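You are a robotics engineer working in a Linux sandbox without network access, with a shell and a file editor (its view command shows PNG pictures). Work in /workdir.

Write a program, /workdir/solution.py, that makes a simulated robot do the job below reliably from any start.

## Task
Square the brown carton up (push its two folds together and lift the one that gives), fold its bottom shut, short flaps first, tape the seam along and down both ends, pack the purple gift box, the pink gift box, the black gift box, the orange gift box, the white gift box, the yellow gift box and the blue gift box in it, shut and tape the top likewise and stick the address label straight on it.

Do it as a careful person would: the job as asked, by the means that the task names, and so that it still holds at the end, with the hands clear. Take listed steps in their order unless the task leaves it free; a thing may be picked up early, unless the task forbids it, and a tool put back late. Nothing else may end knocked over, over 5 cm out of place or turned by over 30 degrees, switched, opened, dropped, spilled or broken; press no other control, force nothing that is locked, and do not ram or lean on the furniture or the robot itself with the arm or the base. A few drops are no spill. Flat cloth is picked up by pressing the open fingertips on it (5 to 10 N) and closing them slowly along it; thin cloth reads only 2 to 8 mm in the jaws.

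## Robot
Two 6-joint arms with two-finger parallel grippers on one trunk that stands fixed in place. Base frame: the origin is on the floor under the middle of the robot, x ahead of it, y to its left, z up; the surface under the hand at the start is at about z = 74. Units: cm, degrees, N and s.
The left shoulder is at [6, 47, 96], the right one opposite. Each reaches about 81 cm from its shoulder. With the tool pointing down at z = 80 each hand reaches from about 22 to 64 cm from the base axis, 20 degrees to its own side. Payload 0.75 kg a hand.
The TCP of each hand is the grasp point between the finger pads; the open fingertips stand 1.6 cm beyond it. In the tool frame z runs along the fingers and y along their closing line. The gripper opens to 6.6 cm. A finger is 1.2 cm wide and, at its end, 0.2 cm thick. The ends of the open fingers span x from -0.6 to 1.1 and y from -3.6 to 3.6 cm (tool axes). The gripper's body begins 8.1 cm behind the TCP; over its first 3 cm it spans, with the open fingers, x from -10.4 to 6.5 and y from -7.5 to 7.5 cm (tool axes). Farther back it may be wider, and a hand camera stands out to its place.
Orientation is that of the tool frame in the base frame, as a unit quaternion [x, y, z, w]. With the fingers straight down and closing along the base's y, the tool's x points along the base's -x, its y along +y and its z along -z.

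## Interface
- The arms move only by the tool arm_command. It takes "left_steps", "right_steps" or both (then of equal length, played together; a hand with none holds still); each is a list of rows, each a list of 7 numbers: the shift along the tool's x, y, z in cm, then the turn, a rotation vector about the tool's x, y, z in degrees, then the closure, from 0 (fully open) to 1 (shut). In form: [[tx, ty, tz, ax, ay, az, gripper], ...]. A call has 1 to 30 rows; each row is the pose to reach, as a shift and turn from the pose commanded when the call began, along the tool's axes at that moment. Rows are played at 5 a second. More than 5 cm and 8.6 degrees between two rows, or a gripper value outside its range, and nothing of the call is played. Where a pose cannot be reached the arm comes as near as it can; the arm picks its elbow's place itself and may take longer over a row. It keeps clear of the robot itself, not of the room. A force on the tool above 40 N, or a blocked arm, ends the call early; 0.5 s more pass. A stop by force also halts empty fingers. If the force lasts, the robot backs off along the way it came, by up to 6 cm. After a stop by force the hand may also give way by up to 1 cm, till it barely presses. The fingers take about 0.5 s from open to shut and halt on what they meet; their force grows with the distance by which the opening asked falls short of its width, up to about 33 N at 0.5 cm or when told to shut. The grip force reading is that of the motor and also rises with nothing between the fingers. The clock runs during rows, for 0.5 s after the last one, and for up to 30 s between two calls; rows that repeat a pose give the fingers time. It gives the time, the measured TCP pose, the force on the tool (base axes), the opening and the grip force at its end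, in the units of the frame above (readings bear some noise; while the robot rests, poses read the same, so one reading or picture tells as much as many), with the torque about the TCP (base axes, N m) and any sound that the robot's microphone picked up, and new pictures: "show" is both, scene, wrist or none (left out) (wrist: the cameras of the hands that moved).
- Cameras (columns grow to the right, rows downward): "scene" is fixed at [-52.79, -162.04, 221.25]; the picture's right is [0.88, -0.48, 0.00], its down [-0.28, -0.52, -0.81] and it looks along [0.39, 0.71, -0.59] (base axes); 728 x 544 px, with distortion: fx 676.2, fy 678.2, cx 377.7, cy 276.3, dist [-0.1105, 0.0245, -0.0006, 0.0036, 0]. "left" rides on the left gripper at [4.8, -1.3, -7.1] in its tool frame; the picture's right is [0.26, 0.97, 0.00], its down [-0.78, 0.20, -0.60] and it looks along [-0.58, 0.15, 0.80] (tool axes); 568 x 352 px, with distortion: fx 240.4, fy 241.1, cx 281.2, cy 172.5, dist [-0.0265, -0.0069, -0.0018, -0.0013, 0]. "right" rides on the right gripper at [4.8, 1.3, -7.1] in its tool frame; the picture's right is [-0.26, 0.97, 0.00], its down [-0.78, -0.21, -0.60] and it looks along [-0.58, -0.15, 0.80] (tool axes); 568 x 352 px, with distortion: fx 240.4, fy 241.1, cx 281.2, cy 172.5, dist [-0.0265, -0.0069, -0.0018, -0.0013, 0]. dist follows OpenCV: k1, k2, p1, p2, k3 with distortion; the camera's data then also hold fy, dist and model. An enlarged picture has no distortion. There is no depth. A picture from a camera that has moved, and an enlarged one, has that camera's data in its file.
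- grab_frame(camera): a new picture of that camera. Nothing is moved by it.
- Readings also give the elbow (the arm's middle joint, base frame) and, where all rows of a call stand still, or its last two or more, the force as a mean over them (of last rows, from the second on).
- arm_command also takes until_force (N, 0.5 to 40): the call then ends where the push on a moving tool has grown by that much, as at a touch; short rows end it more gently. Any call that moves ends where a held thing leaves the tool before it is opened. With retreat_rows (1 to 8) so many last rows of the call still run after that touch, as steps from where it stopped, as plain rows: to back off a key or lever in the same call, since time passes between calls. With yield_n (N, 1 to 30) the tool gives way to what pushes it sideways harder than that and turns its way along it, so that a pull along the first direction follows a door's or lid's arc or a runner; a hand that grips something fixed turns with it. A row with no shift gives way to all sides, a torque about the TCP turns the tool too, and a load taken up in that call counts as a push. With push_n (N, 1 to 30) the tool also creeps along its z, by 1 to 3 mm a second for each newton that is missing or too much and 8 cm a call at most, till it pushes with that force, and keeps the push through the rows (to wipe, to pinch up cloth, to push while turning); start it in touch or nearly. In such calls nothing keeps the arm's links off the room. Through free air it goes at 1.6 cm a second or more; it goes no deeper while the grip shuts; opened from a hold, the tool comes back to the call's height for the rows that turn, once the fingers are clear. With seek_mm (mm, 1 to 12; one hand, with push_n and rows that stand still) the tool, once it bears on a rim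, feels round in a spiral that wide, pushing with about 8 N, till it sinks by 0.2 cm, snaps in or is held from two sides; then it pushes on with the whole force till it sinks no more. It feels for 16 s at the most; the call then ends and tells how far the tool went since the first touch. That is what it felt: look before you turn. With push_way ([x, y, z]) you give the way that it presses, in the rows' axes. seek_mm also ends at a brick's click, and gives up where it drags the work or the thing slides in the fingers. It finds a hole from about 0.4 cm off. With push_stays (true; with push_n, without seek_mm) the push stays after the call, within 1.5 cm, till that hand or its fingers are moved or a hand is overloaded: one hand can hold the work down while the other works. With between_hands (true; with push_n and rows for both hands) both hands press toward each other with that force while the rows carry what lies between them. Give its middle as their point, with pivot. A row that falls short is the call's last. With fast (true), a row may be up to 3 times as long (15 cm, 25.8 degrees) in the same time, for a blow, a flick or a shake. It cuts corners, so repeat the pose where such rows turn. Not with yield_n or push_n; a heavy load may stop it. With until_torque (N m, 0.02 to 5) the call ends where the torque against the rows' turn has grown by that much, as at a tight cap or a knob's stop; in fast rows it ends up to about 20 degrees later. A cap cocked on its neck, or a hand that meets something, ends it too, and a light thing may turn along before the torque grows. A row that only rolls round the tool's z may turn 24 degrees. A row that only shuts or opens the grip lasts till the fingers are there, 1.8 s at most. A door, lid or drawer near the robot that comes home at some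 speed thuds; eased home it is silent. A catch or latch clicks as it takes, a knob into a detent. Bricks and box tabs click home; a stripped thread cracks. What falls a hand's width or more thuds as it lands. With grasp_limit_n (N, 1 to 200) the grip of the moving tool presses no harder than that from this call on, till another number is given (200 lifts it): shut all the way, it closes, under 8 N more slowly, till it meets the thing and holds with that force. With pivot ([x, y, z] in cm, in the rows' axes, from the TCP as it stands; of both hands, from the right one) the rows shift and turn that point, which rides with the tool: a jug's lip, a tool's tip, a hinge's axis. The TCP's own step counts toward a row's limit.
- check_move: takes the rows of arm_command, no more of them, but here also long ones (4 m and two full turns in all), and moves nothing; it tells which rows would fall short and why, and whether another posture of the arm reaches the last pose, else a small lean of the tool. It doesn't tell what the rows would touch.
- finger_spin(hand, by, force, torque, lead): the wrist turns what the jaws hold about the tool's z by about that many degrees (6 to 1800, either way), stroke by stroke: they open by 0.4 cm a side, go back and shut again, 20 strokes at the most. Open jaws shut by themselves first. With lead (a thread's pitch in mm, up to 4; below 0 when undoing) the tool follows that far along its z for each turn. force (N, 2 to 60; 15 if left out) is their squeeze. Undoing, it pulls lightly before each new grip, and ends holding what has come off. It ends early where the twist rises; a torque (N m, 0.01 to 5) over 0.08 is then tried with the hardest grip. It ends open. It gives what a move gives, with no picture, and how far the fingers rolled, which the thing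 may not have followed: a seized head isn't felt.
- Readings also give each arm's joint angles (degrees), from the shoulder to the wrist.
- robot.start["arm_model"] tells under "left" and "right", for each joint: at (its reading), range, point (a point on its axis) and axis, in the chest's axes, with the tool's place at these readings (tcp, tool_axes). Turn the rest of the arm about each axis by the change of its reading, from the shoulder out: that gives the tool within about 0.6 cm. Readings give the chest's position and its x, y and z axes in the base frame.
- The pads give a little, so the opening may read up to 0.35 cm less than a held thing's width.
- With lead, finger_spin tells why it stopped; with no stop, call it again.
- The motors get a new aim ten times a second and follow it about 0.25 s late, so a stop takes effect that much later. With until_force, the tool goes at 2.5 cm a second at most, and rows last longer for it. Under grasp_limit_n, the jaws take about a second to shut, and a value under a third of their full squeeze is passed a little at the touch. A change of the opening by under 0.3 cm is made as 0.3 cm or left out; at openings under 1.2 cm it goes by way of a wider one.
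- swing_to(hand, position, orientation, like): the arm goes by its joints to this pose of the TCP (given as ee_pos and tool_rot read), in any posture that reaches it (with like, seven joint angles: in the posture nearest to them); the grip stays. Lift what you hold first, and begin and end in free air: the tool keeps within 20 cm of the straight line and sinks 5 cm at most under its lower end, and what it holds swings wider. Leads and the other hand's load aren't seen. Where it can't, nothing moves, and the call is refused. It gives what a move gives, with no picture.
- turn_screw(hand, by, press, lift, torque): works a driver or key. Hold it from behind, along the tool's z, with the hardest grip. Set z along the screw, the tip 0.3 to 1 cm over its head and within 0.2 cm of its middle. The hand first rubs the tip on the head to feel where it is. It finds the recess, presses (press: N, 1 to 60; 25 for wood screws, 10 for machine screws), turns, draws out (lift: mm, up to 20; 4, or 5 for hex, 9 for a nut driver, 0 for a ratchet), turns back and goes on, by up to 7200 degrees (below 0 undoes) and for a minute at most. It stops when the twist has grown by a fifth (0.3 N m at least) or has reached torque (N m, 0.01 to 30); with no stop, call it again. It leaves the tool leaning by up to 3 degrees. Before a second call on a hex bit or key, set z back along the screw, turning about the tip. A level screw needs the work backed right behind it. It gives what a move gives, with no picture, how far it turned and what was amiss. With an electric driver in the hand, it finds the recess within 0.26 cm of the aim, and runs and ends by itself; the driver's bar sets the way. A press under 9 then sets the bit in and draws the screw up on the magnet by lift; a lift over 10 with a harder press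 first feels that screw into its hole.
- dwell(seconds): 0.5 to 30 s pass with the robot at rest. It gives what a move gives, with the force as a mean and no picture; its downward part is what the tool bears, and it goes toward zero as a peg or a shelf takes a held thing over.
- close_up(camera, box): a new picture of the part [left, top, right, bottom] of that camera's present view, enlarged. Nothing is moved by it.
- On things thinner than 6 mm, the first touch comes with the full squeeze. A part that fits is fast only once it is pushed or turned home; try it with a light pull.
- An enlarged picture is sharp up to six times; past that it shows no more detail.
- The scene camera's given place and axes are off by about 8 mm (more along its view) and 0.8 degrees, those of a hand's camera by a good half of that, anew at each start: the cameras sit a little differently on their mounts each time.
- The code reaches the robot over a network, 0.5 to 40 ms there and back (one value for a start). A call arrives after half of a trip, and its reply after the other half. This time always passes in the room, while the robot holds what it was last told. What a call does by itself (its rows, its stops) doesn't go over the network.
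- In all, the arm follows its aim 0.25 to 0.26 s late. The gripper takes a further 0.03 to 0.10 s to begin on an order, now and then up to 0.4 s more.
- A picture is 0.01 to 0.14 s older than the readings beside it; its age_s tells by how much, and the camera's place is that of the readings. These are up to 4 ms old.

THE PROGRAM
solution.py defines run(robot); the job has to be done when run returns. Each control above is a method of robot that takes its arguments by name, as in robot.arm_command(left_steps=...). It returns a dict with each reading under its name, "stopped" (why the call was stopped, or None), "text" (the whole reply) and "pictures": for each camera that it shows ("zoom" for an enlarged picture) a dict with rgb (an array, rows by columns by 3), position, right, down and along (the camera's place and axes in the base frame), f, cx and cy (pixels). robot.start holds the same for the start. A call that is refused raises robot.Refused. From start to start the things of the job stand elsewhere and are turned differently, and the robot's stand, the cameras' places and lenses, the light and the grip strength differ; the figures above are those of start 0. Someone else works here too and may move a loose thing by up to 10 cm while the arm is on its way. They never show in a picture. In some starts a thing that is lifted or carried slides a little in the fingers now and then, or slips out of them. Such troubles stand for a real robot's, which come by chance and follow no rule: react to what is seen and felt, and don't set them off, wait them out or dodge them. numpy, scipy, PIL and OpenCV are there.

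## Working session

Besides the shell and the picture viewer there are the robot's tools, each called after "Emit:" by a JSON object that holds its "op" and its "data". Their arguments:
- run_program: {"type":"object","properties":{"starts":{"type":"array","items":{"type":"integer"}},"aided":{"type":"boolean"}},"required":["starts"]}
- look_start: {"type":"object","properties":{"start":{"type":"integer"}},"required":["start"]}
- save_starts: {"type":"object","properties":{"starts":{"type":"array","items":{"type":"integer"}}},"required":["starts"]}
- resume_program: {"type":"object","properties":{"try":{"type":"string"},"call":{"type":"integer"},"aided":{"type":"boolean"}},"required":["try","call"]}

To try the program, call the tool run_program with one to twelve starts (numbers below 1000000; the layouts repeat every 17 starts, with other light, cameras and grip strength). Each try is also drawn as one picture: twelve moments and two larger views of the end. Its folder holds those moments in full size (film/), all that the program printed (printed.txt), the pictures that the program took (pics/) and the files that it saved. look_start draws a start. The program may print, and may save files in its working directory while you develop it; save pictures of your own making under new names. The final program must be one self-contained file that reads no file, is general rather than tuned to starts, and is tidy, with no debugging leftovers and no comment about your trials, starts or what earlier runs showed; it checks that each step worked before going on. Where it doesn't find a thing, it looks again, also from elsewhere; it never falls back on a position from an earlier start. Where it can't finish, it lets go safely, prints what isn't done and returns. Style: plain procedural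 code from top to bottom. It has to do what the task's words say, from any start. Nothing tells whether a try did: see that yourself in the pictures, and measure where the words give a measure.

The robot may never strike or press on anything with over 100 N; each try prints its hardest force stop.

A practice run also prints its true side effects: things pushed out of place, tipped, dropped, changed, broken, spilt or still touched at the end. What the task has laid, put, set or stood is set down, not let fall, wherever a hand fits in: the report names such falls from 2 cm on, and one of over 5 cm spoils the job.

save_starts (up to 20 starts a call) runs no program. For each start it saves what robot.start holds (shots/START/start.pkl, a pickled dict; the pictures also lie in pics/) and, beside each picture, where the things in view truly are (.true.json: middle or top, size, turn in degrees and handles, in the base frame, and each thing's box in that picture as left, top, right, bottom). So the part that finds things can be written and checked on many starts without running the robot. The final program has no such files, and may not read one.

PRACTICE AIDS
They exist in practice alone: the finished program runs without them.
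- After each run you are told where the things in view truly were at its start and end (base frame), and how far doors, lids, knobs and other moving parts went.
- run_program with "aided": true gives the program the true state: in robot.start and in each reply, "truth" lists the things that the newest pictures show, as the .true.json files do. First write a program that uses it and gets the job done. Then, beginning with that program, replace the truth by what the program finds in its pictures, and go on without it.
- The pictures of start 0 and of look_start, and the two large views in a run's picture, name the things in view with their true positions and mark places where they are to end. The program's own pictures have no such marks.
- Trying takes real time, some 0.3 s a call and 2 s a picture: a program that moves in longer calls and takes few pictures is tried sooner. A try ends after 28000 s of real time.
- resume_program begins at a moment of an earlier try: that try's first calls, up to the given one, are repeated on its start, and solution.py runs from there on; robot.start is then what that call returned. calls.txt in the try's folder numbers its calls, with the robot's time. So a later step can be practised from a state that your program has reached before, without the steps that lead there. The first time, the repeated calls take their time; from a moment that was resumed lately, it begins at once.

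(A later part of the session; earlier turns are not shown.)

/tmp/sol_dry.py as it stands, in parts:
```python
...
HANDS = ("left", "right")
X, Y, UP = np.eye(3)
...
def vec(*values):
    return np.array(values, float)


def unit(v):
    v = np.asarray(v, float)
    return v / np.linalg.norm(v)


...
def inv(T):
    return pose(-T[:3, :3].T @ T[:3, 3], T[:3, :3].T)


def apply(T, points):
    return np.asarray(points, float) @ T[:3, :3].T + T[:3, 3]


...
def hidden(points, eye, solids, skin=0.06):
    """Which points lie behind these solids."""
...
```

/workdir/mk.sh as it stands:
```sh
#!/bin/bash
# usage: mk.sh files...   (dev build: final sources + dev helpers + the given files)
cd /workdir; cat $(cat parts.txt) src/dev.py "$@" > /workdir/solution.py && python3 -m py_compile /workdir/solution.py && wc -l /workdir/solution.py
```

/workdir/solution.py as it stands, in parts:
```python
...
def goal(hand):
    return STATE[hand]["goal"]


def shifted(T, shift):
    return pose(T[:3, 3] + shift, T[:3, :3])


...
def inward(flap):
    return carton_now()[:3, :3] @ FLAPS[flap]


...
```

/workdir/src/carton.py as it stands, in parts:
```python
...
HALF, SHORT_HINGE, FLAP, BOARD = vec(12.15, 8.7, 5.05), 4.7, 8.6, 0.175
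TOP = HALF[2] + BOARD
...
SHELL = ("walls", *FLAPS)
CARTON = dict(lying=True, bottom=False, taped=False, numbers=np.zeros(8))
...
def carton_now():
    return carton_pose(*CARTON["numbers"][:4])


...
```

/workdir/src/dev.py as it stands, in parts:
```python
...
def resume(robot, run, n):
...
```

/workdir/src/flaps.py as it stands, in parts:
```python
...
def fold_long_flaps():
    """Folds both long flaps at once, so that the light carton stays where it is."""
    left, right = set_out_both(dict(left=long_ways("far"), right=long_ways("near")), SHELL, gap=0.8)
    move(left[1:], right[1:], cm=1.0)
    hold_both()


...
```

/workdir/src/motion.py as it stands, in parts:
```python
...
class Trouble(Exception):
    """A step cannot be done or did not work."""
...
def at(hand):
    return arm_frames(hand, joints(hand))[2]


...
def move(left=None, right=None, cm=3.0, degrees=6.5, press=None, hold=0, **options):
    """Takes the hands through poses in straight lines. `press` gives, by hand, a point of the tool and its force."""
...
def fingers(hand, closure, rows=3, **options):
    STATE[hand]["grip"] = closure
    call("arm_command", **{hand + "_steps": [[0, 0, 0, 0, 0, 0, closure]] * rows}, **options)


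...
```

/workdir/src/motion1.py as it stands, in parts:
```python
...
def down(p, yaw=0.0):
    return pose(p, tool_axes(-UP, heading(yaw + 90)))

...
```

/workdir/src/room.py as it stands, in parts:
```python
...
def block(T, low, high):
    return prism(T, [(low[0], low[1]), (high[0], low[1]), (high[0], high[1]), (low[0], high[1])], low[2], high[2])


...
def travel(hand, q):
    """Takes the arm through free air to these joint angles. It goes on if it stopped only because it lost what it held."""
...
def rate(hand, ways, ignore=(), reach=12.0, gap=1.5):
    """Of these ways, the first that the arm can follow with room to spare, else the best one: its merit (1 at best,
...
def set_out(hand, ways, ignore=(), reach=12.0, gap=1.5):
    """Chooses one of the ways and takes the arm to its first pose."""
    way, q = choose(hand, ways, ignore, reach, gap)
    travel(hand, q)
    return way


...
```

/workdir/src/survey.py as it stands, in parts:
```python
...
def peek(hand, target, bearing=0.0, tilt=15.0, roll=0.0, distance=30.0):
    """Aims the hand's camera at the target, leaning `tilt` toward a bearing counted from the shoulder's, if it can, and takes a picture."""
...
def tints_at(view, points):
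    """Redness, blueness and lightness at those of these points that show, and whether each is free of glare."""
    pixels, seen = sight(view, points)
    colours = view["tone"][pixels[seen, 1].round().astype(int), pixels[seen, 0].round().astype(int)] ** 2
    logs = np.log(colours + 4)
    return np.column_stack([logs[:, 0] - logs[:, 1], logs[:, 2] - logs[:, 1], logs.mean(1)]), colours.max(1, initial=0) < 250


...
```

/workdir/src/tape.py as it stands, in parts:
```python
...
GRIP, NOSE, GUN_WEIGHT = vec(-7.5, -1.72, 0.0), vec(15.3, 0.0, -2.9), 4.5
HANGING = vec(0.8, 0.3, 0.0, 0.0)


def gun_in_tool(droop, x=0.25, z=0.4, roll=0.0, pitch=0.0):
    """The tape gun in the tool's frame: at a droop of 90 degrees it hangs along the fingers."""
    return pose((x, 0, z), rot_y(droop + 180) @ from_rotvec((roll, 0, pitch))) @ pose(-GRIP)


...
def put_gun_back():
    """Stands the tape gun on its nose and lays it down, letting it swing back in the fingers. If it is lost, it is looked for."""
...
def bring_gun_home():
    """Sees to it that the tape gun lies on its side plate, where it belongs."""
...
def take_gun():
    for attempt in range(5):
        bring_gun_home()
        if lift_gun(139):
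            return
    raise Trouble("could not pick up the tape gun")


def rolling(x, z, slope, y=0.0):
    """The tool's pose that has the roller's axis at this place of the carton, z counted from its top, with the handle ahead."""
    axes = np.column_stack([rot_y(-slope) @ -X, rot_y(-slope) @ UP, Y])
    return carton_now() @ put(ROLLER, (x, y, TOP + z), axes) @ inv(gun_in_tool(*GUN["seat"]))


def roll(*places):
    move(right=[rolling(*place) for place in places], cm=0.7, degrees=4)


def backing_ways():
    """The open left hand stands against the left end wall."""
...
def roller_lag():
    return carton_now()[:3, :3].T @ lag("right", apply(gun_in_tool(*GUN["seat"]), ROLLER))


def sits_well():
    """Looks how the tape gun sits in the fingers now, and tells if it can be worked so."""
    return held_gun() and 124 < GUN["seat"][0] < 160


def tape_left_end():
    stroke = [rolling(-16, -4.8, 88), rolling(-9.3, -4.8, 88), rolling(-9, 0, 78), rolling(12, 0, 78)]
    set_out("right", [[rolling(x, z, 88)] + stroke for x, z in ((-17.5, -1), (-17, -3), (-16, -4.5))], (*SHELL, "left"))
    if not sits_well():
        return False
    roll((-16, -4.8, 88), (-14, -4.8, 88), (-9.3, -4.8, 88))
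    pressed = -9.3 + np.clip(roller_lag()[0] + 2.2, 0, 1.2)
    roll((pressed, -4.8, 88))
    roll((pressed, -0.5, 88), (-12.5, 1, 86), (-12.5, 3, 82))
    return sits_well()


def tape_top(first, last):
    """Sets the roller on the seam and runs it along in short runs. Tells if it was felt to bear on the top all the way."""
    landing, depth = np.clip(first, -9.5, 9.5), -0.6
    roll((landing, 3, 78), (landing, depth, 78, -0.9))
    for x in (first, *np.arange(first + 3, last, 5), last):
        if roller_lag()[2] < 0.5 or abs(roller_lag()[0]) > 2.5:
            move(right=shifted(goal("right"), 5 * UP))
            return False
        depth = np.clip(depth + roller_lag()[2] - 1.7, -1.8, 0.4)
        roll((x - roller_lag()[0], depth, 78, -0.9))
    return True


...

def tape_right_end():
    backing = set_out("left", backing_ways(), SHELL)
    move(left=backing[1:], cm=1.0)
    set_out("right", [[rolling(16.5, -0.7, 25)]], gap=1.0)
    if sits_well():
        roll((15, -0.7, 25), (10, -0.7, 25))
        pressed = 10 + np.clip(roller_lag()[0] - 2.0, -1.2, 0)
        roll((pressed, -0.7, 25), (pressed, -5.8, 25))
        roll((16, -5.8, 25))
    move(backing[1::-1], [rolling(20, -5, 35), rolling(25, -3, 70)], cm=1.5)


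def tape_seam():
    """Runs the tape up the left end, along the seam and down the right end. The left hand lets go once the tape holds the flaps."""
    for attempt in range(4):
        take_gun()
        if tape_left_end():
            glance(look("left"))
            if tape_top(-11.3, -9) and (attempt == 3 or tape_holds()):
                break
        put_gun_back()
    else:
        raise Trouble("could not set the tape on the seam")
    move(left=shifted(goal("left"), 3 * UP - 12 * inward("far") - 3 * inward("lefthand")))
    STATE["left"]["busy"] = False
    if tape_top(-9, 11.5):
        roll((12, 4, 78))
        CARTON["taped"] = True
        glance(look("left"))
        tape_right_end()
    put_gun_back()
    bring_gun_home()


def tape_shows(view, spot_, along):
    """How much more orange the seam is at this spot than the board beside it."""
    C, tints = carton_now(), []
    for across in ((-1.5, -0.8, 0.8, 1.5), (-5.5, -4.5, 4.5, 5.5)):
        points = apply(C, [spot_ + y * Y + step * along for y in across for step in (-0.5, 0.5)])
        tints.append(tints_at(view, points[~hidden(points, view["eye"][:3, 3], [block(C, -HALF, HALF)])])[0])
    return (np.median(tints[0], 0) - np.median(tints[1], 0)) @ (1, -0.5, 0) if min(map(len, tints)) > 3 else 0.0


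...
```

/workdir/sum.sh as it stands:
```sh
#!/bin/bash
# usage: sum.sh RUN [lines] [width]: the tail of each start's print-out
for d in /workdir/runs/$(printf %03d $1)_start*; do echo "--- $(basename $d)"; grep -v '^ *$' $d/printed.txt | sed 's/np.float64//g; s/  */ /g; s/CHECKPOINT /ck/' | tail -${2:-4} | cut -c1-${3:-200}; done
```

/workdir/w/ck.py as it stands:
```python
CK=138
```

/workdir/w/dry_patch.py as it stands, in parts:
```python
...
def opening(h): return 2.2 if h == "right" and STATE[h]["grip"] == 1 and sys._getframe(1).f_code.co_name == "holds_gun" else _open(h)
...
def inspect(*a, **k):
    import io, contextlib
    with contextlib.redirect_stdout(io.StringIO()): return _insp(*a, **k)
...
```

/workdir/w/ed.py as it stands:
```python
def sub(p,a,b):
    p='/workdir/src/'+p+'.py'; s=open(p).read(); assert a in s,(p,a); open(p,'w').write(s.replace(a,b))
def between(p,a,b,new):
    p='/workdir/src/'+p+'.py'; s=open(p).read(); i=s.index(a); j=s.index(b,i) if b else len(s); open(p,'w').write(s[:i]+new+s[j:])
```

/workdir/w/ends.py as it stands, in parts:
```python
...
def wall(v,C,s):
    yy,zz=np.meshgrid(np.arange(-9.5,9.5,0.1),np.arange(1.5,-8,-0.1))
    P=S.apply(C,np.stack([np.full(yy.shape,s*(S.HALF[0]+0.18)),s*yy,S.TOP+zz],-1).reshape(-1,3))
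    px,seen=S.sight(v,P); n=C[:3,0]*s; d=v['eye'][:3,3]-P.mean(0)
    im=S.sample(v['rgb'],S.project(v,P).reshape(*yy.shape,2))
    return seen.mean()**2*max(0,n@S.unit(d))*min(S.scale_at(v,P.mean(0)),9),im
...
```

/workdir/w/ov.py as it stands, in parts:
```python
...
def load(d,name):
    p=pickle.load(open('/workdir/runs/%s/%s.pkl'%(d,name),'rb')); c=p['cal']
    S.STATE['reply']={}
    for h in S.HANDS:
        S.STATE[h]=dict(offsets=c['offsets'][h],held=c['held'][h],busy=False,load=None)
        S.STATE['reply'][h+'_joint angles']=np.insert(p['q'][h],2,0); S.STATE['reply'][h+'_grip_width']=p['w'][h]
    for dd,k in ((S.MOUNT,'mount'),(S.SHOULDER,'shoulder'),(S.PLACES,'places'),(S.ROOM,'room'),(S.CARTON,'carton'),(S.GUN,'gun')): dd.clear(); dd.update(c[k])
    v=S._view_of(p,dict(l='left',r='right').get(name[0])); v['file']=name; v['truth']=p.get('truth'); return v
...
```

View /workdir/w/m.png

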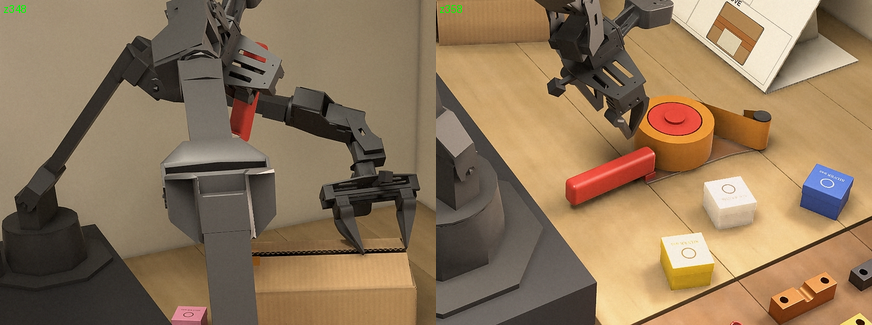

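```bash
cd /workdir && python3 - <<'E'
import sys; sys.path.insert(0,'/workdir/w')
from ed import *
sub('tape','def gun_in_tool(droop, x=0.25, z=0.4,','def gun_in_tool(droop, x=0.25, z=1.4,')
sub('tape','HANGING = vec(0.8, 0.3, 0.0, 0.0)','HANGING = vec(0.8, 1.2, 0.0, 0.0)')
between('tape','def tape_right_end():','def tape_seam():','''def stroke_down(slope, height, snug, push):
    """Presses the roller on the right end wall till the arm lags by `push`, and runs it down. As the jaws are pried
    wider than `snug` the tape gun tips, which the hand makes up for."""
    sunk = lambda: 13 * np.clip(opening("right") - snug, 0, 0.35)
    roll((15, height + sunk(), slope))
    for x in np.arange(13.4, 9.7, -0.6):
        roll((x, height + sunk(), slope))
        print("   press", round(x, 1), roller_lag().round(1), opening("right"))
        if roller_lag()[0] > push:
            break
    roll((x, height + sunk(), slope))
    print("   press", round(x, 1), roller_lag().round(1), opening("right"))
    roll((x, -3 + sunk(), slope + 4))
    print("   press", round(x, 1), roller_lag().round(1), opening("right"))
    roll((x, -5.6 + sunk(), slope + 8))
    print("   press", round(x, 1), roller_lag().round(1), opening("right"))
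    roll((16, -5 + sunk(), slope + 8))


def tape_right_end(height=-0.6, push=1.6):
    """Runs the tape down the right end, with the tape gun as level as can be, while the left hand backs the carton."""
    backing, snug, slopes = set_out("left", backing_ways(), SHELL), opening("right"), (-5, -1, 3, 8, 14, 22)
    move(left=backing[1:], cm=1.0)
    strokes = [[rolling(16.5, height, slope), rolling(11, height, slope), rolling(11, -5.6, slope + 8)] for slope in slopes]
    merit, number, _, q = rate("right", strokes, SHELL, reach=6, gap=1.0)
    if merit < -0.3:
        raise Trouble("the right end of the carton is out of reach")
    travel("right", q)
    print("   slope", slopes[number], merit)
    if sits_well():
        stroke_down(slopes[number], height, snug, push)
    move(backing[1::-1], [rolling(20, -4, 35), rolling(25, -3, 70)], cm=1.5)


''')
between('tape','def tape_shows(view',None,'''def tape_shows(view, spot_):
    """Tells if the seam is more orange at this spot than the board beside it."""
    C, tints = carton_now(), []
    for across in ((-1.5, -1.1, -0.7, 0.7, 1.1, 1.5), (-5.5, -5, -4.5, 4.5, 5, 5.5)):
        points = apply(C, [spot_ + y * Y for y in across])
        tints.append(tints_at(view, points[~hidden(points, view["eye"][:3, 3], [block(C, -HALF, HALF)])])[0])
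    return min(map(len, tints)) > 2 and (np.median(tints[0], 0) - np.median(tints[1], 0)) @ (1, -0.5, 0) > 0.12


def end_shows_tape(view, end):
    """Tells if this view faces the left (-1) or right (1) end wall, and shows the tape running down it without a gap."""
    edge = vec(end * (HALF[0] + BOARD), 0, TOP)
    faces = end * unit(apply(inv(carton_now()), view["eye"][:3, 3]) - edge)[0] > 0.42
    return faces and sum(not tape_shows(view, edge - z * UP) for z in np.arange(0.2, 5.5, 0.25)) < 5


def untaped():
    """Looks at the seam, and gives those of its parts where no tape is seen."""
    views, spots = inspect(), [vec(x, 0, TOP + 0.1) for x in np.arange(-11, 11.1, 2)]
    checks = dict(left=lambda: any(end_shows_tape(view, -1) for view in views), right=lambda: any(end_shows_tape(view, 1) for view in views),
                  top=lambda: all(any(tape_shows(view, spot_) for view in views) for spot_ in spots))
    for part, hand, x, bearing, tilt in (("left", "left", -12, 0, 50), ("left", "left", -12, 25, 60), ("right", "right", 12, -80, 55),
                                         ("right", "right", 12, -60, 45), ("top", "left", 0, 70, 35), ("top", "right", 0, 50, 40)):
        if not checks[part]():
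            views.append(peek(hand, apply(carton_now(), (x, 0, 3)), bearing, tilt, distance=27))
    print("tape", {part: check() for part, check in checks.items()})
    return [part for part, check in checks.items() if not check()]


def tape_shut():
    """Tapes the seam that the left hand holds shut, and again where any of the tape is missing."""
    tape_seam()
    for height, push in ((0.1, 1.9), (-0.9, 2.2), (0.5, 2.2), (None, None)):
        bare = untaped()
        if not bare:
            return
        if height is None:
            break
        if bare == ["right"]:
            take_gun()
            tape_right_end(height, push)
            put_gun_back()
            bring_gun_home()
        else:
            for hand in HANDS:
                fingers(hand, 1.0)
            fold_long_flaps()
            tape_seam()
    raise Trouble("the tape would not stick all along")
''')
E
cat > w/t5.py <<'E'
import sys,glob,os,pickle,numpy as np
sys.path.insert(0,'/workdir/w'); import ov; from ov import S
def sessions_of(d):
    names=sorted((os.path.basename(f)[:-4] for f in glob.glob('/workdir/runs/%s/[lrz][0-9]*.pkl'%d)),key=lambda n:int(n[1:]))
    sessions,cur,had=[],None,False
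    for n in names:
        c=pickle.load(open('/workdir/runs/%s/%s.pkl'%(d,n),'rb'))['cal']
        if 'gun' not in c['places'] and c['gun'].get('home') is not None: had,cur=True,None; continue
        if had and c['carton']['taped']: cur=[]; sessions.append(cur); had=False
        if cur is not None and not c['carton']['lying'] and len(cur)<10 and (not cur or int(n[1:])-int(cur[-1][1:])<4): cur.append(n)
    return [s for s in sessions if len(s)>4]
if __name__=='__main__':
  for d in sys.argv[1:]:
    d=os.path.basename(d)
    for ses in sessions_of(d):
        ov.load(d,ses[min(5,len(ses)-1)]); num=S.CARTON['numbers'].copy(); out=[]
        for n in ses[2:]:
            v=ov.load(d,n); S.CARTON['numbers']=num
            for end in (-1,1):
                edge=S.vec(end*(S.HALF[0]+S.BOARD),0,S.TOP); f=end*S.unit(S.apply(S.inv(S.carton_now()),v['eye'][:3,3])-edge)[0]
                if f>0.3: out.append('%s%s %.2f %s'%('LR'[end>0],n,f,''.join('#' if S.tape_shows(v,edge-z*S.UP) else '.' for z in np.arange(0.2,5.5,0.25))))
        print(d[-3:],' | '.join(o for o in out if '#' in o or o[1]!='z'))
E
./mk.sh; python3 w/t5.py runs/123_start* runs/125_start209
```

```text
2710 /workdir/solution.py
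200 Ll512 0.57 ...................... | Ll518 0.92 ######################
201 Ll224 0.57 ...................... | Ll229 0.92 ###################### | Rr231 0.62 #..................... | Rr238 0.81 #.....................
201 Ll312 0.56 ...................... | Ll318 0.91 ###################### | Rr320 0.59 ........##############
201 Ll632 0.57 ...................... | Ll638 0.91 ######################
202 Ll249 0.56 ...................... | Ll255 0.91 ######################
202 Ll577 0.56 ...................... | Ll583 0.91 ######################
203 Ll517 0.54 ......................
204 Ll248 0.58 ...................... | Ll253 0.93 ###################### | Rr255 0.63 ######################
204 Ll538 0.57 ...................... | Ll543 0.92 ###################### | Rr545 0.63 ######################
205 Ll254 0.57 ...................... | Rz257 0.31 ######.#....########## | Ll259 0.91 ######################
205 Ll549 0.57 ...................... | Rz552 0.32 ###################### | Ll554 0.92 ######################
206 Ll267 0.56 ...................... | Ll273 0.71 ######################
206 Ll567 0.57 ...................... | Ll573 0.91 ######################
207 Ll226 0.56 ...................... | Rz230 0.46 #.......############## | Ll232 0.71 ######################
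207 Ll521 0.56 ...................... | Rz525 0.41 ........############## | Ll527 0.91 #.####################
208 Ll211 0.57 ...................... | Rz214 0.36 ###################### | Ll216 0.92 ######################
208 Ll506 0.57 ...................... | Rz509 0.37 ###................### | Ll511 0.92 ###################### | Rr513 0.65 #.................#### | Rr520 0.83 #................#####
208 Ll592 0.58 ...................... | Rz595 0.38 ###...............#### | Ll597 0.92 ###################### | Rr599 0.66 #.................#### | Rr605 0.84 .................#####
208 Ll681 0.58 ...................... | Rz685 0.41 ###################### | Ll687 0.93 ######################
209 Ll198 0.56 ...................... | Ll204 0.71 ...................... | Rr206 0.62 ........############## | Rr213 0.82 .......###############
209 Ll286 0.55 ...................... | Ll291 0.70 #########............. | Rr293 0.60 ###################### | Rr300 0.80 ######################
209 Ll373 0.54 ...................... | Ll379 0.70 #########............. | Rr381 0.58 ###################### | Rr388 0.79 ######################
209 Ll208 0.56 ...................... | Ll214 0.72 ###################### | Rr216 0.63 #...............###### | Rr222 0.82 #...............######
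```

```bash
cd /workdir && cat > w/e75.py <<'E'
def trial(robot):
    resume(robot, 123, CK)
    tape_shut()
E
echo "CK=138" > w/ck.py; ./mk.sh w/ck.py w/e75.py
```

```text
2714 /workdir/solution.py
```

Emit:
{"op": "resume_program", "data": {"try": "123_start209", "call": 138, "aided": true}}

```text
start 209: the program ran to its end; ended at 522 s after 187 calls; force stops 0; side effects: none; picture: runs/131_start209/film.png
truly, at the start (base frame, cm): purple gift box middle [26.6, 20.2, 75.9], turned -87.0 degrees; brown carton inside top [35.2, 2.5, 82.8], turned -90.0 degrees; pink gift box middle [24.4, 28.7, 75.9], turned 148.0 degrees; black gift box middle [58.2, 0.0, 75.9], turned -158.0 degrees; orange gift box middle [38.0, 39.8, 75.9], turned -177.0 degrees; white gift box middle [43.0, -51.0, 75.9], turned -14.0 degrees; yellow gift box middle [32.4, -56.6, 75.9], turned 162.0 degrees; blue gift box middle [55.4, -55.3, 75.9], turned 118.0 degrees; address label middle [51.2, 26.0, 81.5], turned -90.0 degrees; brown carton left bottom flap middle [30.7, 6.0, 74.9], turned to 0.0 degrees (shut 90.0, open 0.0); brown carton left wall middle [39.7, 6.0, 74.9], turned to 2.0 degrees (shut 90.0, open 0.0); brown carton front bottom flap middle [30.3, 2.5, 74.2], turned to 0.0 degrees (shut 90.0, open 0.0); brown carton left top flap middle [48.7, 6.0, 74.9], turned to 0.0 degrees (shut 90.0, open 0.0); brown carton back bottom flap middle [30.3, -14.5, 75.2], turned to 0.0 degrees (shut 90.0, open 0.0); brown carton right bottom flap middle [30.7, -18.0, 74.5], turned to -0.0 degrees (shut 90.0, open 0.0); brown carton front top flap middle [49.1, 2.5, 74.2], turned to 0.0 degrees (shut 90.0, open 0.0)
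truly, at the end (base frame, cm): brown carton middle [29.7, -8.5, 87.6], turned -47.0 degrees; purple gift box middle [26.6, 20.2, 75.9], turned -87.0 degrees; brown carton inside top [36.0, -2.5, 92.1], turned -47.0 degrees; pink gift box middle [24.4, 28.7, 75.9], turned 148.0 degrees; black gift box middle [51.6, 41.7, 75.9], turned 174.0 degrees; orange gift box middle [38.0, 39.8, 75.9], turned -177.0 degrees; white gift box middle [43.0, -51.0, 75.9], turned -14.0 degrees; yellow gift box middle [32.4, -56.6, 75.9], turned 162.0 degrees; blue gift box middle [55.4, -55.3, 75.9], turned 118.0 degrees; address label middle [51.2, 26.0, 81.5], turned -90.0 degrees; brown carton right wall middle [44.6, -11.6, 87.6], turned to 87.7 degrees (shut 90.0, open 0.0); brown carton left bottom flap middle [30.7, 2.9, 91.5], turned to 101.1 degrees (shut 90.0, open 0.0); brown carton left wall middle [27.9, 6.1, 87.6], turned to 87.7 degrees (shut 90.0, open 0.0); brown carton right bottom flap middle [41.8, -8.4, 91.5], turned to 101.2 degrees (shut 90.0, open 0.0); red tape gun middle [41.5, -37.3, 76.9], turned 3.0 degrees; brown carton right top flap middle [44.6, -11.6, 78.7], turned to 0.0 degrees (shut 90.0, open 0.0)
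truly, parts that move: brown carton left bottom flap turns from 90 (shut) to 0 (open) degrees: 0 at the start, 0 to 103 on the way, 101.1 at the end; brown carton left wall turns from 90 (shut) to 0 (open) degrees: 2 at the start, 2 to 87.7 on the way, 87.7 at the end; brown carton front bottom flap turns from 90 (shut) to 0 (open) degrees: 0 at the start, 0 to 90.6 on the way, 88.9 at the end; brown carton left top flap turns from 90 (shut) to 0 (open) degrees: 0 at the start, 0 to 0 on the way, -0 at the end; brown carton back bottom flap turns from 90 (shut) to 0 (open) degrees: 0 at the start, 0 to 90.3 on the way, 88.3 at the end; brown carton right bottom flap turns from 90 (shut) to 0 (open) degrees: -0 at the start, -0 to 102.8 on the way, 101.2 at the end; brown carton front top flap turns from 90 (shut) to 0 (open) degrees: 0 at the start, -0.8 to 0.6 on the way, -0.8 at the end; brown carton right wall turns from 90 (shut) to 0 (open) degrees: 87.7 at the start, 87.7 to 87.7 on the way, 87.7 at the end
```

```bash
cd /workdir && ./sum.sh 131 70 130 | grep -v "^glance\|^inspect"; python3 w/t5.py runs/131*
```

```text
--- 131_start209
gun [145.1 0.5 1.4 0. 0.1] 0.4 0.19
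gun [130.3 0.7 1.2 -0.3 0.3] 0.2 0.72
gun [138.4 0.8 1.2 -0.3 0.3] 0.2 0.71
gun [138.7 0.9 0.9 -0.1 -0. ] 1.3 0.41
gun [139.4 0.8 1.2 -0. 0.2] 1.4 0.26
 slope -5 0.9732966035396453
gun [139.3 1.1 1. -0.2 -0.9] 0.6 0.65
 press 13.4 [0.6 0.4 0.3] 2.19
 press 12.8 [1.2 0.6 0.5] 2.19
 press 12.2 [1.7 0.7 0.6] 2.19
 press 12.2 [1.7 0.8 0.6] 2.19
 press 12.2 [1.5 0.7 0.6] 2.24
 press 12.2 [1.2 0.8 0.4] 2.31
gun [140. 0.9 1.2 -0.6 -6.5] 0.3 0.7
tape {'left': False, 'right': True, 'top': True}
gun [132.5 0.7 1.2 -0.2 0.1] 0.2 0.71
gun [133.1 0.8 1.4 -0.4 0.3] 0.2 0.69
gun [135.6 0.8 1.2 -0. 0. ] 2.2 0.27
gun [133.6 0.8 1.2 -0. -0. ] 1.5 0.47
 slope -5 0.9732621907849246
gun [131.6 1.1 1.2 -0.2 -0.9] 0.3 0.7
 press 13.4 [0.6 0.3 0.3] 2.19
 press 12.8 [1.1 0.5 0.5] 2.19
 press 12.2 [1.7 0.7 0.7] 2.21
 press 12.2 [1.6 0.7 0.6] 2.23
 press 12.2 [1.5 0.6 0.9] 2.23
 press 12.2 [1. 0.6 0.6] 2.31
gun [132.1 1. 1.3 -0.3 -6.8] 0.3 0.66
tape {'left': True, 'right': True, 'top': True}
209 Ll215 0.56 ...................... | Ll221 0.71 ................###### | Ll224 0.96 ...............####### | Rr226 0.82 ######################
209 Ll315 0.55 ...................... | Ll321 0.71 ###################### | Rr323 0.81 ######################
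```

```bash
cd /workdir && python3 - <<'E'
import sys; sys.path.insert(0,'/workdir/w')
from ed import *
between('tape','def tape_left_end():','def tape_top(','''def bear_on_end(x, z, slope, push, sunk=lambda: 0.0):
    """Takes the roller to this place at an end wall, and on inward till the arm lags by `push`. Gives the x that it ends at."""
    deepest = 9.6 if x > 0 else 7.0
    while True:
        roll((x, z + sunk(), slope))
        short = push - np.sign(x) * roller_lag()[0]
        print("   press", round(x, 1), z, roller_lag().round(1), opening("right"))
        if short < 0.15 or abs(x) < deepest:
            return x
        x -= np.sign(x) * min(short + 0.15, 0.7)


def tape_left_end(push):
    stroke = [rolling(-16, -4.8, 88), rolling(-9.3, -4.8, 88), rolling(-9, 0, 78), rolling(12, 0, 78)]
    set_out("right", [[rolling(x, z, 88)] + stroke for x, z in ((-17.5, -1), (-17, -3), (-16, -4.5))], (*SHELL, "left"))
    if not sits_well():
        return False
    roll((-16, -4.8, 88), (-14, -4.8, 88))
    x = -9.6
    for z in (-4.8, -3.0, -1.0):
        x = bear_on_end(x, z, 88, push)
    roll((-12.5, 0, 86), (-13, 1.5, 86), (-12.5, 3, 82))
    return sits_well()


''')
between('tape','def stroke_down(','def tape_right_end(','''def stroke_down(slope, height, snug, push):
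    """Runs the roller down the right end wall. As the jaws are pried wider than `snug` the tape gun tips, which the hand makes up for."""
    x, sunk = 13.0, lambda: 13 * np.clip(opening("right") - snug, 0, 0.35)
    roll((15, height + sunk(), slope))
    for z, steeper in ((height, 0), (height, 0), (-3.0, 3), (-5.3, 6)):
        x = bear_on_end(x, z, slope + steeper, push, sunk)
    roll((16, -5 + sunk(), slope + 8))


''')
sub('tape','def tape_right_end(height=-0.6, push=1.6):','def tape_right_end(height, push):')
sub('tape','rolling(11, -5.6, slope + 8)]','rolling(11, -5.3, slope + 6)]')
sub('tape','def tape_seam():','def tape_seam(height, push):')
sub('tape','if tape_left_end():','if tape_left_end(push + 0.8):')
sub('tape','        tape_right_end()\n','        tape_right_end(height, push)\n')
between('tape','def tape_shut():',None,'''def tape_shut():
    """Tapes the seam that the left hand holds shut, and again, pressing harder, where any of the tape is missing."""
    bare = []
    for height, push in ((-0.7, 1.6), (-0.1, 1.9), (-1.2, 2.1), (0.3, 2.3)):
        if bare == ["right"]:
            take_gun()
            tape_right_end(height, push)
            put_gun_back()
            bring_gun_home()
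        else:
            if bare:
                fold_long_flaps()
            tape_seam(height, push)
        bare = untaped()
        if not bare:
            return
    raise Trouble("the tape would not stick all along")
''')
sub('flaps','''    """Folds both long flaps at once, so that the light carton stays where it is."""
''','''    """Folds both long flaps at once, so that the light carton stays where it is."""
    for hand in HANDS:
        fingers(hand, 1.0)
''')
E
./mk.sh w/ck.py w/e75.py
```

```text
2716 /workdir/solution.py
```

Emit:
{"op": "resume_program", "data": {"try": "123_start209", "call": 138, "aided": true}}

```text
start 209: the program ran to its end; ended at 546 s after 211 calls; force stops 0; side effects: none; picture: runs/132_start209/film.png
truly, at the start (base frame, cm): purple gift box middle [26.6, 20.2, 75.9], turned -87.0 degrees; brown carton inside top [35.2, 2.5, 82.8], turned -90.0 degrees; pink gift box middle [24.4, 28.7, 75.9], turned 148.0 degrees; black gift box middle [58.2, 0.0, 75.9], turned -158.0 degrees; orange gift box middle [38.0, 39.8, 75.9], turned -177.0 degrees; white gift box middle [43.0, -51.0, 75.9], turned -14.0 degrees; yellow gift box middle [32.4, -56.6, 75.9], turned 162.0 degrees; blue gift box middle [55.4, -55.3, 75.9], turned 118.0 degrees; address label middle [51.2, 26.0, 81.5], turned -90.0 degrees; brown carton left bottom flap middle [30.7, 6.0, 74.9], turned to 0.0 degrees (shut 90.0, open 0.0); brown carton left wall middle [39.7, 6.0, 74.9], turned to 2.0 degrees (shut 90.0, open 0.0); brown carton front bottom flap middle [30.3, 2.5, 74.2], turned to 0.0 degrees (shut 90.0, open 0.0); brown carton left top flap middle [48.7, 6.0, 74.9], turned to 0.0 degrees (shut 90.0, open 0.0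); brown carton back bottom flap middle [30.3, -14.5, 75.2], turned to 0.0 degrees (shut 90.0, open 0.0); brown carton right bottom flap middle [30.7, -18.0, 74.5], turned to -0.0 degrees (shut 90.0, open 0.0); brown carton front top flap middle [49.1, 2.5, 74.2], turned to 0.0 degrees (shut 90.0, open 0.0)
truly, at the end (base frame, cm): brown carton middle [29.5, -9.6, 87.6], turned -45.0 degrees; purple gift box middle [26.6, 20.2, 75.9], turned -87.0 degrees; brown carton inside top [35.6, -3.5, 92.1], turned -45.0 degrees; pink gift box middle [24.4, 28.7, 75.9], turned 148.0 degrees; black gift box middle [51.6, 41.7, 75.9], turned 174.0 degrees; orange gift box middle [38.0, 39.8, 75.9], turned -177.0 degrees; white gift box middle [43.0, -51.0, 75.9], turned -14.0 degrees; yellow gift box middle [32.4, -56.6, 75.9], turned 162.0 degrees; blue gift box middle [55.4, -55.3, 75.9], turned 118.0 degrees; address label middle [51.2, 26.0, 81.5], turned -90.0 degrees; brown carton left wall middle [27.3, 5.0, 87.6], turned to 87.7 degrees (shut 90.0, open 0.0); brown carton left bottom flap middle [30.2, 1.8, 91.5], turned to 100.9 degrees (shut 90.0, open 0.0); brown carton right wall middle [44.5, -12.3, 87.6], turned to 87.7 degrees (shut 90.0, open 0.0); brown carton right bottom flap middle [41.6, -9.2, 91.5], turned to 101.1 degrees (shut 90.0, open 0.0); brown carton left top flap middle [27.3, 5.0, 78.7], turned to -0.0 degrees (shut 90.0, open 0.0); brown carton back bottom flap middle [39.2, -0.8, 92.7], turned to 90.3 degrees (shut 90.0, open 0.0)
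truly, parts that move: brown carton left bottom flap turns from 90 (shut) to 0 (open) degrees: 0 at the start, 0 to 103 on the way, 100.9 at the end; brown carton left wall turns from 90 (shut) to 0 (open) degrees: 2 at the start, 2 to 87.7 on the way, 87.7 at the end; brown carton front bottom flap turns from 90 (shut) to 0 (open) degrees: 0 at the start, 0 to 90.6 on the way, 90.5 at the end; brown carton left top flap turns from 90 (shut) to 0 (open) degrees: 0 at the start, 0 to 0 on the way, -0 at the end; brown carton back bottom flap turns from 90 (shut) to 0 (open) degrees: 0 at the start, 0 to 90.4 on the way, 90.3 at the end; brown carton right bottom flap turns from 90 (shut) to 0 (open) degrees: -0 at the start, -0 to 102.8 on the way, 101.1 at the end; brown carton front top flap turns from 90 (shut) to 0 (open) degrees: 0 at the start, 0 to 1.5 on the way, 1.5 at the end; brown carton right wall turns from 90 (shut) to 0 (open) degrees: 87.7 at the start, 87.7 to 87.7 on the way, 87.7 at the end
```

```bash
cd /workdir && ./sum.sh 132 70 130 | grep -v "^inspect"; python3 w/t5.py runs/132*
```

```text
--- 132_start209
gun [145.1 0.4 1.3 -0.1 -0.3] 0.4 0.18
gun [130.5 0.6 1.2 -0.3 0.2] 0.2 0.72
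gun [138. 0.8 1.3 -0.3 0.4] 0.2 0.7
gun [138.1 0.9 1. -0. -0. ] 1.0 0.59
 press -9.6 -4.8 [-1.7 0.1 -0.1] 2.31
 press -8.9 -4.8 [-2. 0.1 -0.1] 2.35
 press -8.4 -4.8 [-2.2 0.1 -0.2] 2.38
 press -8.0 -4.8 [-2.4 0. -0.2] 2.4
 press -8.0 -3.0 [-2.3 -0.1 -0. ] 2.41
 press -8.0 -1.0 [-2.3 -0.2 0.2] 2.41
gun [140.3 0.9 1.1 -0.1 0.2] 2.1 0.42
glance [ 36.6 -2.2 -50.4 1.5 90.8 90.2 106.4 107.7] 0.76
glance [ 36.6 -2.2 -50.3 1.9 90.7 90.2 106.6 107.5] 0.74
glance [ 36.5 -2.4 -50.4 1.3 87. 92.7 106.6 106.6] 0.64
 slope -5 0.9733583645758919
gun [139.3 1.1 1.2 -0.1 -0.7] 0.5 0.66
gun [138.6 1.1 1.2 -0.1 -1.2] 0.5 0.78
 press 13.0 -0.7 [0.8 0.6 0.7] 2.19
 press 12.3 -0.7 [1.1 0.5 1.1] 2.19
 press 11.6 -0.7 [0.3 0.4 1.3] 2.18
 press 10.9 -0.7 [0.3 0.4 1.5] 2.18
 press 10.2 -0.7 [0.3 0.4 1.4] 2.18
 press 9.5 -0.7 [0.4 0.4 1.4] 2.18
 press 9.5 -0.7 [0.4 0.4 1.5] 2.18
 press 9.5 -3.0 [0.3 0.5 2.5] 2.23
 press 9.5 -5.3 [0.1 0.7 2.5] 2.36
gun [139.2 1. 1.2 -0.3 -4. ] 0.3 0.66
tape {'left': True, 'right': False, 'top': True}
gun [134. 0.7 1.3 -0.4 0.4] 0.2 0.78
gun [134. 0.7 1.3 -0.3 0.5] 0.2 0.73
 slope -5 0.956290068671731
gun [134.2 0.8 1.1 -0.1 -0.8] 0.3 0.72
 press 13.0 -0.1 [0.6 0.3 0.6] 2.19
 press 12.3 -0.1 [0.4 0.3 1.2] 2.19
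 press 11.6 -0.1 [0.2 0.2 1.2] 2.18
 press 10.9 -0.1 [0.2 0.3 1.2] 2.18
 press 10.2 -0.1 [0.2 0.4 1.2] 2.18
 press 9.5 -0.1 [0.2 0.5 1.2] 2.18
 press 9.5 -0.1 [0.2 0.5 1.1] 2.18
 press 9.5 -3.0 [0.2 0.4 2.5] 2.23
 press 9.5 -5.3 [0.2 0.6 2.8] 2.35
gun [133.8 0.7 1.2 -0.1 -4.8] 0.3 0.68
tape {'left': True, 'right': False, 'top': True}
gun [144.5 0.3 1.4 0.1 -0. ] 0.4 0.22
gun [129.5 0.7 1.2 -0.4 0.2] 0.2 0.73
gun [140. 0.8 1.1 -0.4 0.1] 0.2 0.72
 slope -5 0.959365580840357
gun [141. 1. 0.9 -0.3 -0.4] 0.4 0.7
 press 13.0 -1.2 [0.9 0.4 0.5] 2.19
 press 12.3 -1.2 [1.5 0.7 0.7] 2.21
 press 11.6 -1.2 [2.1 0.8 0.7] 2.23
 press 11.6 -1.2 [2.1 0.7 0.7] 2.23
 press 11.6 -3.0 [1.8 0.7 0.6] 2.31
 press 11.1 -3.0 [2. 0.7 0.3] 2.4
 press 11.1 -5.3 [1.8 0.8 0.5] 2.4
 press 10.7 -5.3 [1.9 0.8 0.3] 2.5
 press 10.3 -5.3 [ 1.9 0.9 -0.1] 2.62
 press 10.0 -5.3 [ 2. 0.9 -0.1] 2.69
gun [143. 0.9 1. -0.6 -2.1] 0.5 0.33
tape {'left': True, 'right': True, 'top': True}
209 Ll222 0.56 ...................... | Ll228 0.71 ###################### | Rr230 0.82 ...................... | Rr232 0.63 #..................... | Rr235 0.30 ......................
209 Ll281 0.56 ...................... | Ll287 0.71 ###################### | Rr289 0.81 ...................... | Rr291 0.61 #.....................
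209 Ll338 0.54 ...................... | Ll344 0.89 ###################### | Rr346 0.79 ######################
```

```bash
cd /workdir && python3 - <<'E'
import sys; sys.path.insert(0,'/workdir/w')
from ed import *
between('tape','def bear_on_end(','def tape_left_end(','''def bear_on_end(x, z, slope, push, snug):
    """Takes the roller to this place at an end wall, and on inward till the arm lags by `push`. Gives the x that it ends at.
    A level tape gun tips as it pries the jaws wider than `snug`, which the hand makes up for."""
    end = np.sign(x)
    while True:
        tipped = 13 * np.clip(opening("right") - snug, 0, 0.35) * np.cos(np.radians(slope))
        roll((x, z + tipped - np.clip(roller_lag()[2], -0.3, 0.8), slope))
        short = push - end * roller_lag()[0]
        print("   press", round(x, 1), round(z, 1), roller_lag().round(1), opening("right"))
        if short < 0.15 or opening("right") > snug + 0.27 or abs(x) < (10.5 if end > 0 else 7.0):
            return x
        x -= end * min(short + 0.15, 0.7)


''')
sub('tape','''    x = -9.6
    for z in (-4.8, -3.0, -1.0):
        x = bear_on_end(x, z, 88, push)
''','''    x, snug = -9.6, opening("right")
    for z in (-4.9, -3.0, -1.0):
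        x = bear_on_end(x, z, 88, push, snug)
''')
between('tape','def stroke_down(','def tape_seam(','''def stroke_down(slopes, height, push, snug):
    """Runs the roller down the right end wall; if it rides over the top edge, it is set on again lower down."""
    for start in (height, height - 0.7, height - 1.4):
        roll((15, start, slopes[0]))
        x = bear_on_end(13.0, start, slopes[0], push, snug)
        if roller_lag()[0] > 0.9:
            break
        roll((15, 1.0, slopes[0]))
    for z, slope in zip((start, -3.0, -5.2), np.linspace(*slopes, 3)):
        x = bear_on_end(x, z, slope, push, snug)
    move(right=shifted(goal("right"), 5 * inward("lefthand")), cm=0.7)


def tape_right_end(height, push):
    """Runs the tape down the right end, with the tape gun as level as can be, while the left hand backs the carton."""
    backing, snug = set_out("left", backing_ways(), SHELL), opening("right")
    move(left=backing[1:], cm=1.0)
    slopes = ((-6, -6), (-5, 0), (-2, 4), (2, 8), (8, 13), (15, 19), (24, 26))
    strokes = [[rolling(16.5, height, first), rolling(11, height - 0.5, first), rolling(11, -5.8, last), rolling(16, -5.8, last)] for first, last in slopes]
    merit, number, _, q = rate("right", strokes, SHELL, reach=6, gap=1.0)
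    if merit < -0.3:
        raise Trouble("the right end of the carton is out of reach")
    travel("right", q)
    print("   slope", slopes[number], merit)
    if sits_well():
        stroke_down(slopes[number], height, push, snug)
    move(backing[1::-1], [rolling(20, -4, 35), rolling(25, -3, 70)], cm=1.5)


''')
sub('tape','((-0.7, 1.6), (-0.1, 1.9), (-1.2, 2.1), (0.3, 2.3))','((-0.6, 1.6), (0.0, 1.8), (-0.8, 2.0), (0.5, 2.2))')
E
./mk.sh w/ck.py w/e75.py; cp solution.py w/s138.py; echo "CK=445" > w/ck.py
```

```text
2723 /workdir/solution.py
```

Emit:
{"op": "resume_program", "data": {"try": "123_start209", "call": 138}}

```text
start 209: the program ran to its end; ended at 518 s after 181 calls; force stops 1, the hardest at 40 N; side effects: none; picture: runs/133_start209/film.png
truly, at the start (base frame, cm): purple gift box middle [26.6, 20.2, 75.9], turned -87.0 degrees; brown carton inside top [35.2, 2.5, 82.8], turned -90.0 degrees; pink gift box middle [24.4, 28.7, 75.9], turned 148.0 degrees; black gift box middle [58.2, 0.0, 75.9], turned -158.0 degrees; orange gift box middle [38.0, 39.8, 75.9], turned -177.0 degrees; white gift box middle [43.0, -51.0, 75.9], turned -14.0 degrees; yellow gift box middle [32.4, -56.6, 75.9], turned 162.0 degrees; blue gift box middle [55.4, -55.3, 75.9], turned 118.0 degrees; address label middle [51.2, 26.0, 81.5], turned -90.0 degrees; brown carton left bottom flap middle [30.7, 6.0, 74.9], turned to 0.0 degrees (shut 90.0, open 0.0); brown carton left wall middle [39.7, 6.0, 74.9], turned to 2.0 degrees (shut 90.0, open 0.0); brown carton front bottom flap middle [30.3, 2.5, 74.2], turned to 0.0 degrees (shut 90.0, open 0.0); brown carton left top flap middle [48.7, 6.0, 74.9], turned to 0.0 degrees (shut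 90.0, open 0.0); brown carton back bottom flap middle [30.3, -14.5, 75.2], turned to 0.0 degrees (shut 90.0, open 0.0); brown carton right bottom flap middle [30.7, -18.0, 74.5], turned to -0.0 degrees (shut 90.0, open 0.0); brown carton front top flap middle [49.1, 2.5, 74.2], turned to 0.0 degrees (shut 90.0, open 0.0)
truly, at the end (base frame, cm): brown carton middle [29.7, -8.4, 87.6], turned -48.0 degrees; purple gift box middle [26.6, 20.2, 75.9], turned -87.0 degrees; brown carton inside top [36.1, -2.6, 92.1], turned -48.0 degrees; pink gift box middle [24.4, 28.7, 75.9], turned 148.0 degrees; black gift box middle [51.6, 41.7, 75.9], turned 174.0 degrees; orange gift box middle [38.0, 39.8, 75.9], turned -177.0 degrees; white gift box middle [43.0, -51.0, 75.9], turned -14.0 degrees; yellow gift box middle [32.4, -56.6, 75.9], turned 162.0 degrees; blue gift box middle [55.4, -55.3, 75.9], turned 118.0 degrees; address label middle [51.2, 26.0, 81.5], turned -90.0 degrees; brown carton left wall middle [28.1, 6.2, 87.6], turned to 87.7 degrees (shut 90.0, open 0.0); brown carton back bottom flap middle [39.8, -0.1, 92.7], turned to 89.8 degrees (shut 90.0, open 0.0); brown carton back wall middle [43.0, 2.8, 87.6], turned to 92.3 degrees (shut 90.0, open 0.0); red tape gun middle [42.1, -37.5, 76.9], turned 3.0 degrees; label feeder middle [53.8, 26.0, 77.7], turned -90.0 degrees; brown carton left top flap middle [28.1, 6.2, 78.7], turned to -0.0 degrees (shut 90.0, open 0.0)
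truly, parts that move: brown carton left bottom flap turns from 90 (shut) to 0 (open) degrees: 0 at the start, 0 to 103 on the way, 101.9 at the end; brown carton left wall turns from 90 (shut) to 0 (open) degrees: 2 at the start, 2 to 87.7 on the way, 87.7 at the end; brown carton front bottom flap turns from 90 (shut) to 0 (open) degrees: 0 at the start, 0 to 90.6 on the way, 90.5 at the end; brown carton left top flap turns from 90 (shut) to 0 (open) degrees: 0 at the start, 0 to 0 on the way, -0 at the end; brown carton back bottom flap turns from 90 (shut) to 0 (open) degrees: 0 at the start, 0 to 90.3 on the way, 89.8 at the end; brown carton right bottom flap turns from 90 (shut) to 0 (open) degrees: -0 at the start, -0 to 102.8 on the way, 102 at the end; brown carton front top flap turns from 90 (shut) to 0 (open) degrees: 0 at the start, -0.1 to 0.8 on the way, 0.8 at the end; brown carton right wall turns from 90 (shut) to 0 (open) degrees: 87.7 at the start, 87.7 to 87.7 on the way, 87.7 at the end
```

```bash
cd /workdir && ./sum.sh 133 70 130 | grep -v "^inspect\|^glance"; python3 w/t5.py runs/133*; ./mk.sh w/ck.py w/e75.py
```

```text
--- 133_start209
gun [134.1 0.7 1.2 -0.3 0.4] 0.2 0.74
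gun [134.2 0.7 1.2 -0.4 0.4] 0.2 0.74
gun [137.1 0.7 1.1 -0. 0. ] 3.6 0.07
 press -9.6 -4.9 [-1.7 0. -0.2] 2.31
 press -8.9 -4.9 [-2.1 -0. -0.1] 2.35
 press -8.5 -4.9 [-2.2 -0. -0.2] 2.36
 press -8.1 -4.9 [-2.3 0.1 -0.2] 2.4
 press -8.1 -3.0 [-2.1 -0.2 0.1] 2.41
 press -7.7 -3.0 [-2.5 -0.4 -0.4] 2.43
 press -7.7 -1.0 [-2.3 -0.3 -0. ] 2.43
gun [136.2 0.8 1.2 0. -0. ] 2.0 0.22
 slope (-6, -6) 0.9736084936620714
gun [134.5 1.3 1.4 -0.1 -0.8] 0.4 0.77
 press 13.0 -0.6 [1.2 0.5 0.5] 2.19
 press 12.4 -0.6 [1.7 0.8 0.7] 2.19
 press 12.4 -0.6 [1.7 0.8 1. ] 2.19
 press 12.4 -3.0 [1.6 0.9 1.1] 2.19
 press 12.4 -5.2 [1.6 0.8 1.1] 2.19
gun [135.4 1.2 1.4 -0.4 -3. ] 0.3 0.73
tape {'left': False, 'right': True, 'top': True}
gun [139.1 0.5 1.7 -0.3 -0. ] 0.5 0.22
gun [130.6 0.9 1.3 -0.3 -0. ] 0.2 0.68
gun [138.2 0.9 1.3 -0.3 0. ] 0.2 0.71
gun [140.7 0.9 1.1 -0. 0.1] 4.2 0.3
 press -9.6 -4.9 [-1.8 0.1 -0.3] 2.28
 press -8.9 -4.9 [-2. -0. -0.3] 2.31
 press -8.2 -4.9 [-2.3 -0. -0.2] 2.36
 press -7.7 -4.9 [-2.5 -0.1 -0.2] 2.38
 press -7.7 -3.0 [-2.4 -0.3 -0.5] 2.41
 press -7.4 -3.0 [-2.6 -0.2 -0.4] 2.43
 press -7.4 -1.0 [-2.3 -0. -0. ] 2.45
 press -6.9 -1.0 [-2.5 -0.2 -0.4] 2.48
gun [139.6 0.8 1.2 -0. 0. ] 2.3 0.16
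298 swing_to stopped stopped (right hand): the force on the tool passed its limit at 40 N (the readings are from after the stop); 
stopped: stopped (right hand): the force on the tool passed its limit at 40 N (the readings are from after the stop); the commande
TROUBLE 300 the right arm met something on its way ['tape_shut', 'tape_seam', 'tape_right_end', 'travel']
ck300
gun [145.2 0.9 1.2 0.1 -0.8] 3.9 0.59
209 Ll217 0.56 ...................... | Ll223 0.71 #.......############## | Ll226 0.96 .......############### | Rr228 0.81 ######################
2723 /workdir/solution.py
```

Emit:
{"op": "resume_program", "data": {"try": "123_start208", "call": 445}}

```text
start 208: the program ran to its end; ended at 856 s after 88 calls; force stops 0; side effects: none; picture: runs/134_start208/film.png
truly, at the start (base frame, cm): purple gift box middle [34.4, 19.1, 75.9], turned -100.0 degrees; brown carton inside top [45.2, 2.5, 82.8], turned -90.0 degrees; pink gift box middle [53.7, 35.1, 75.9], turned -176.0 degrees; black gift box middle [50.8, 21.8, 75.9], turned -122.0 degrees; orange gift box middle [42.2, 23.1, 75.9], turned -117.0 degrees; white gift box middle [42.0, -54.1, 75.9], turned 75.0 degrees; yellow gift box middle [56.1, -57.3, 75.9], turned -148.0 degrees; blue gift box middle [68.8, -55.2, 75.9], turned 67.0 degrees; address label middle [61.2, 26.0, 81.5], turned -90.0 degrees; brown carton back bottom flap middle [40.3, -14.5, 75.2], turned to 0.0 degrees (shut 90.0, open 0.0); brown carton right bottom flap middle [40.7, -18.0, 74.5], turned to -0.0 degrees (shut 90.0, open 0.0); brown carton left bottom flap middle [40.7, 6.0, 74.9], turned to 0.0 degrees (shut 90.0, open 0.0); brown carton back wall middle [49.7, -14.5, 75.2], turned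 to 178.0 degrees (shut 90.0, open 0.0); brown carton right wall middle [49.7, -18.0, 74.5], turned to 2.0 degrees (shut 90.0, open 0.0); brown carton front bottom flap middle [40.3, 2.5, 74.2], turned to 0.0 degrees (shut 90.0, open 0.0); brown carton left wall middle [49.7, 6.0, 74.9], turned to 2.0 degrees (shut 90.0, open 0.0)
truly, at the end (base frame, cm): brown carton middle [42.9, 1.8, 79.2], turned -51.0 degrees; address label middle [61.2, 26.0, 81.5], turned -90.0 degrees; red tape gun middle [52.4, -37.4, 76.9], turned 3.0 degrees; brown carton left wall middle [28.7, 5.6, 79.2], turned to 87.7 degrees (shut 90.0, open 0.0); brown carton left top flap middle [31.5, 2.3, 83.9], turned to 90.0 degrees (shut 90.0, open 0.0); brown carton right wall middle [44.1, -13.4, 79.2], turned to 87.7 degrees (shut 90.0, open 0.0); brown carton right top flap middle [41.3, -10.2, 83.0], turned to 102.9 degrees (shut 90.0, open 0.0); brown carton left bottom flap middle [31.5, 2.3, 74.5], turned to 89.7 degrees (shut 90.0, open 0.0); brown carton front top flap middle [39.6, -0.9, 84.3], turned to 90.1 degrees (shut 90.0, open 0.0); brown carton back top flap middle [33.2, -6.9, 84.3], turned to 90.2 degrees (shut 90.0, open 0.0); brown carton back wall middle [29.8, -9.6, 79.2], turned to 92.3 degrees (shut 90.0, open 0.0); brown carton front bottom flap middle [39.6, -0.9, 74.2], turned to 90.0 degrees (shut 90.0, open 0.0); brown carton back bottom flap middle [33.2, -6.9, 74.2], turned to 90.0 degrees (shut 90.0, open 0.0); leaflet middle [83.6, -12.0, 87.3], turned -90.0 degrees; tall bronze bearing middle [51.2, -67.0, 75.3], turned -90.0 degrees; red spring middle [41.7, -67.0, 75.0], turned -90.0 degrees
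truly, parts that move: brown carton back bottom flap turns from 90 (shut) to 0 (open) degrees: 0 at the start, -4.1 to 90.5 on the way, 90 at the end; brown carton right bottom flap turns from 90 (shut) to 0 (open) degrees: -0 at the start, -0 to 163.6 on the way, 89.7 at the end; brown carton left bottom flap turns from 90 (shut) to 0 (open) degrees: 0 at the start, 0 to 162.8 on the way, 89.7 at the end; brown carton back wall turns from 90 (shut) to 0 (open) degrees: 178 at the start, 45 to 178 on the way, 92.3 at the end; brown carton right wall turns from 90 (shut) to 0 (open) degrees: 2 at the start, 2 to 135 on the way, 87.7 at the end; brown carton front bottom flap turns from 90 (shut) to 0 (open) degrees: 0 at the start, -1.5 to 90.5 on the way, 90 at the end; brown carton left wall turns from 90 (shut) to 0 (open) degrees: 2 at the start, 2 to 135 on the way, 87.7 at the end; brown carton left top flap turns from 90 (shut) to 0 (open) degrees: 0 at the start, 0 to 100.1 on the way, 90 at the end
```

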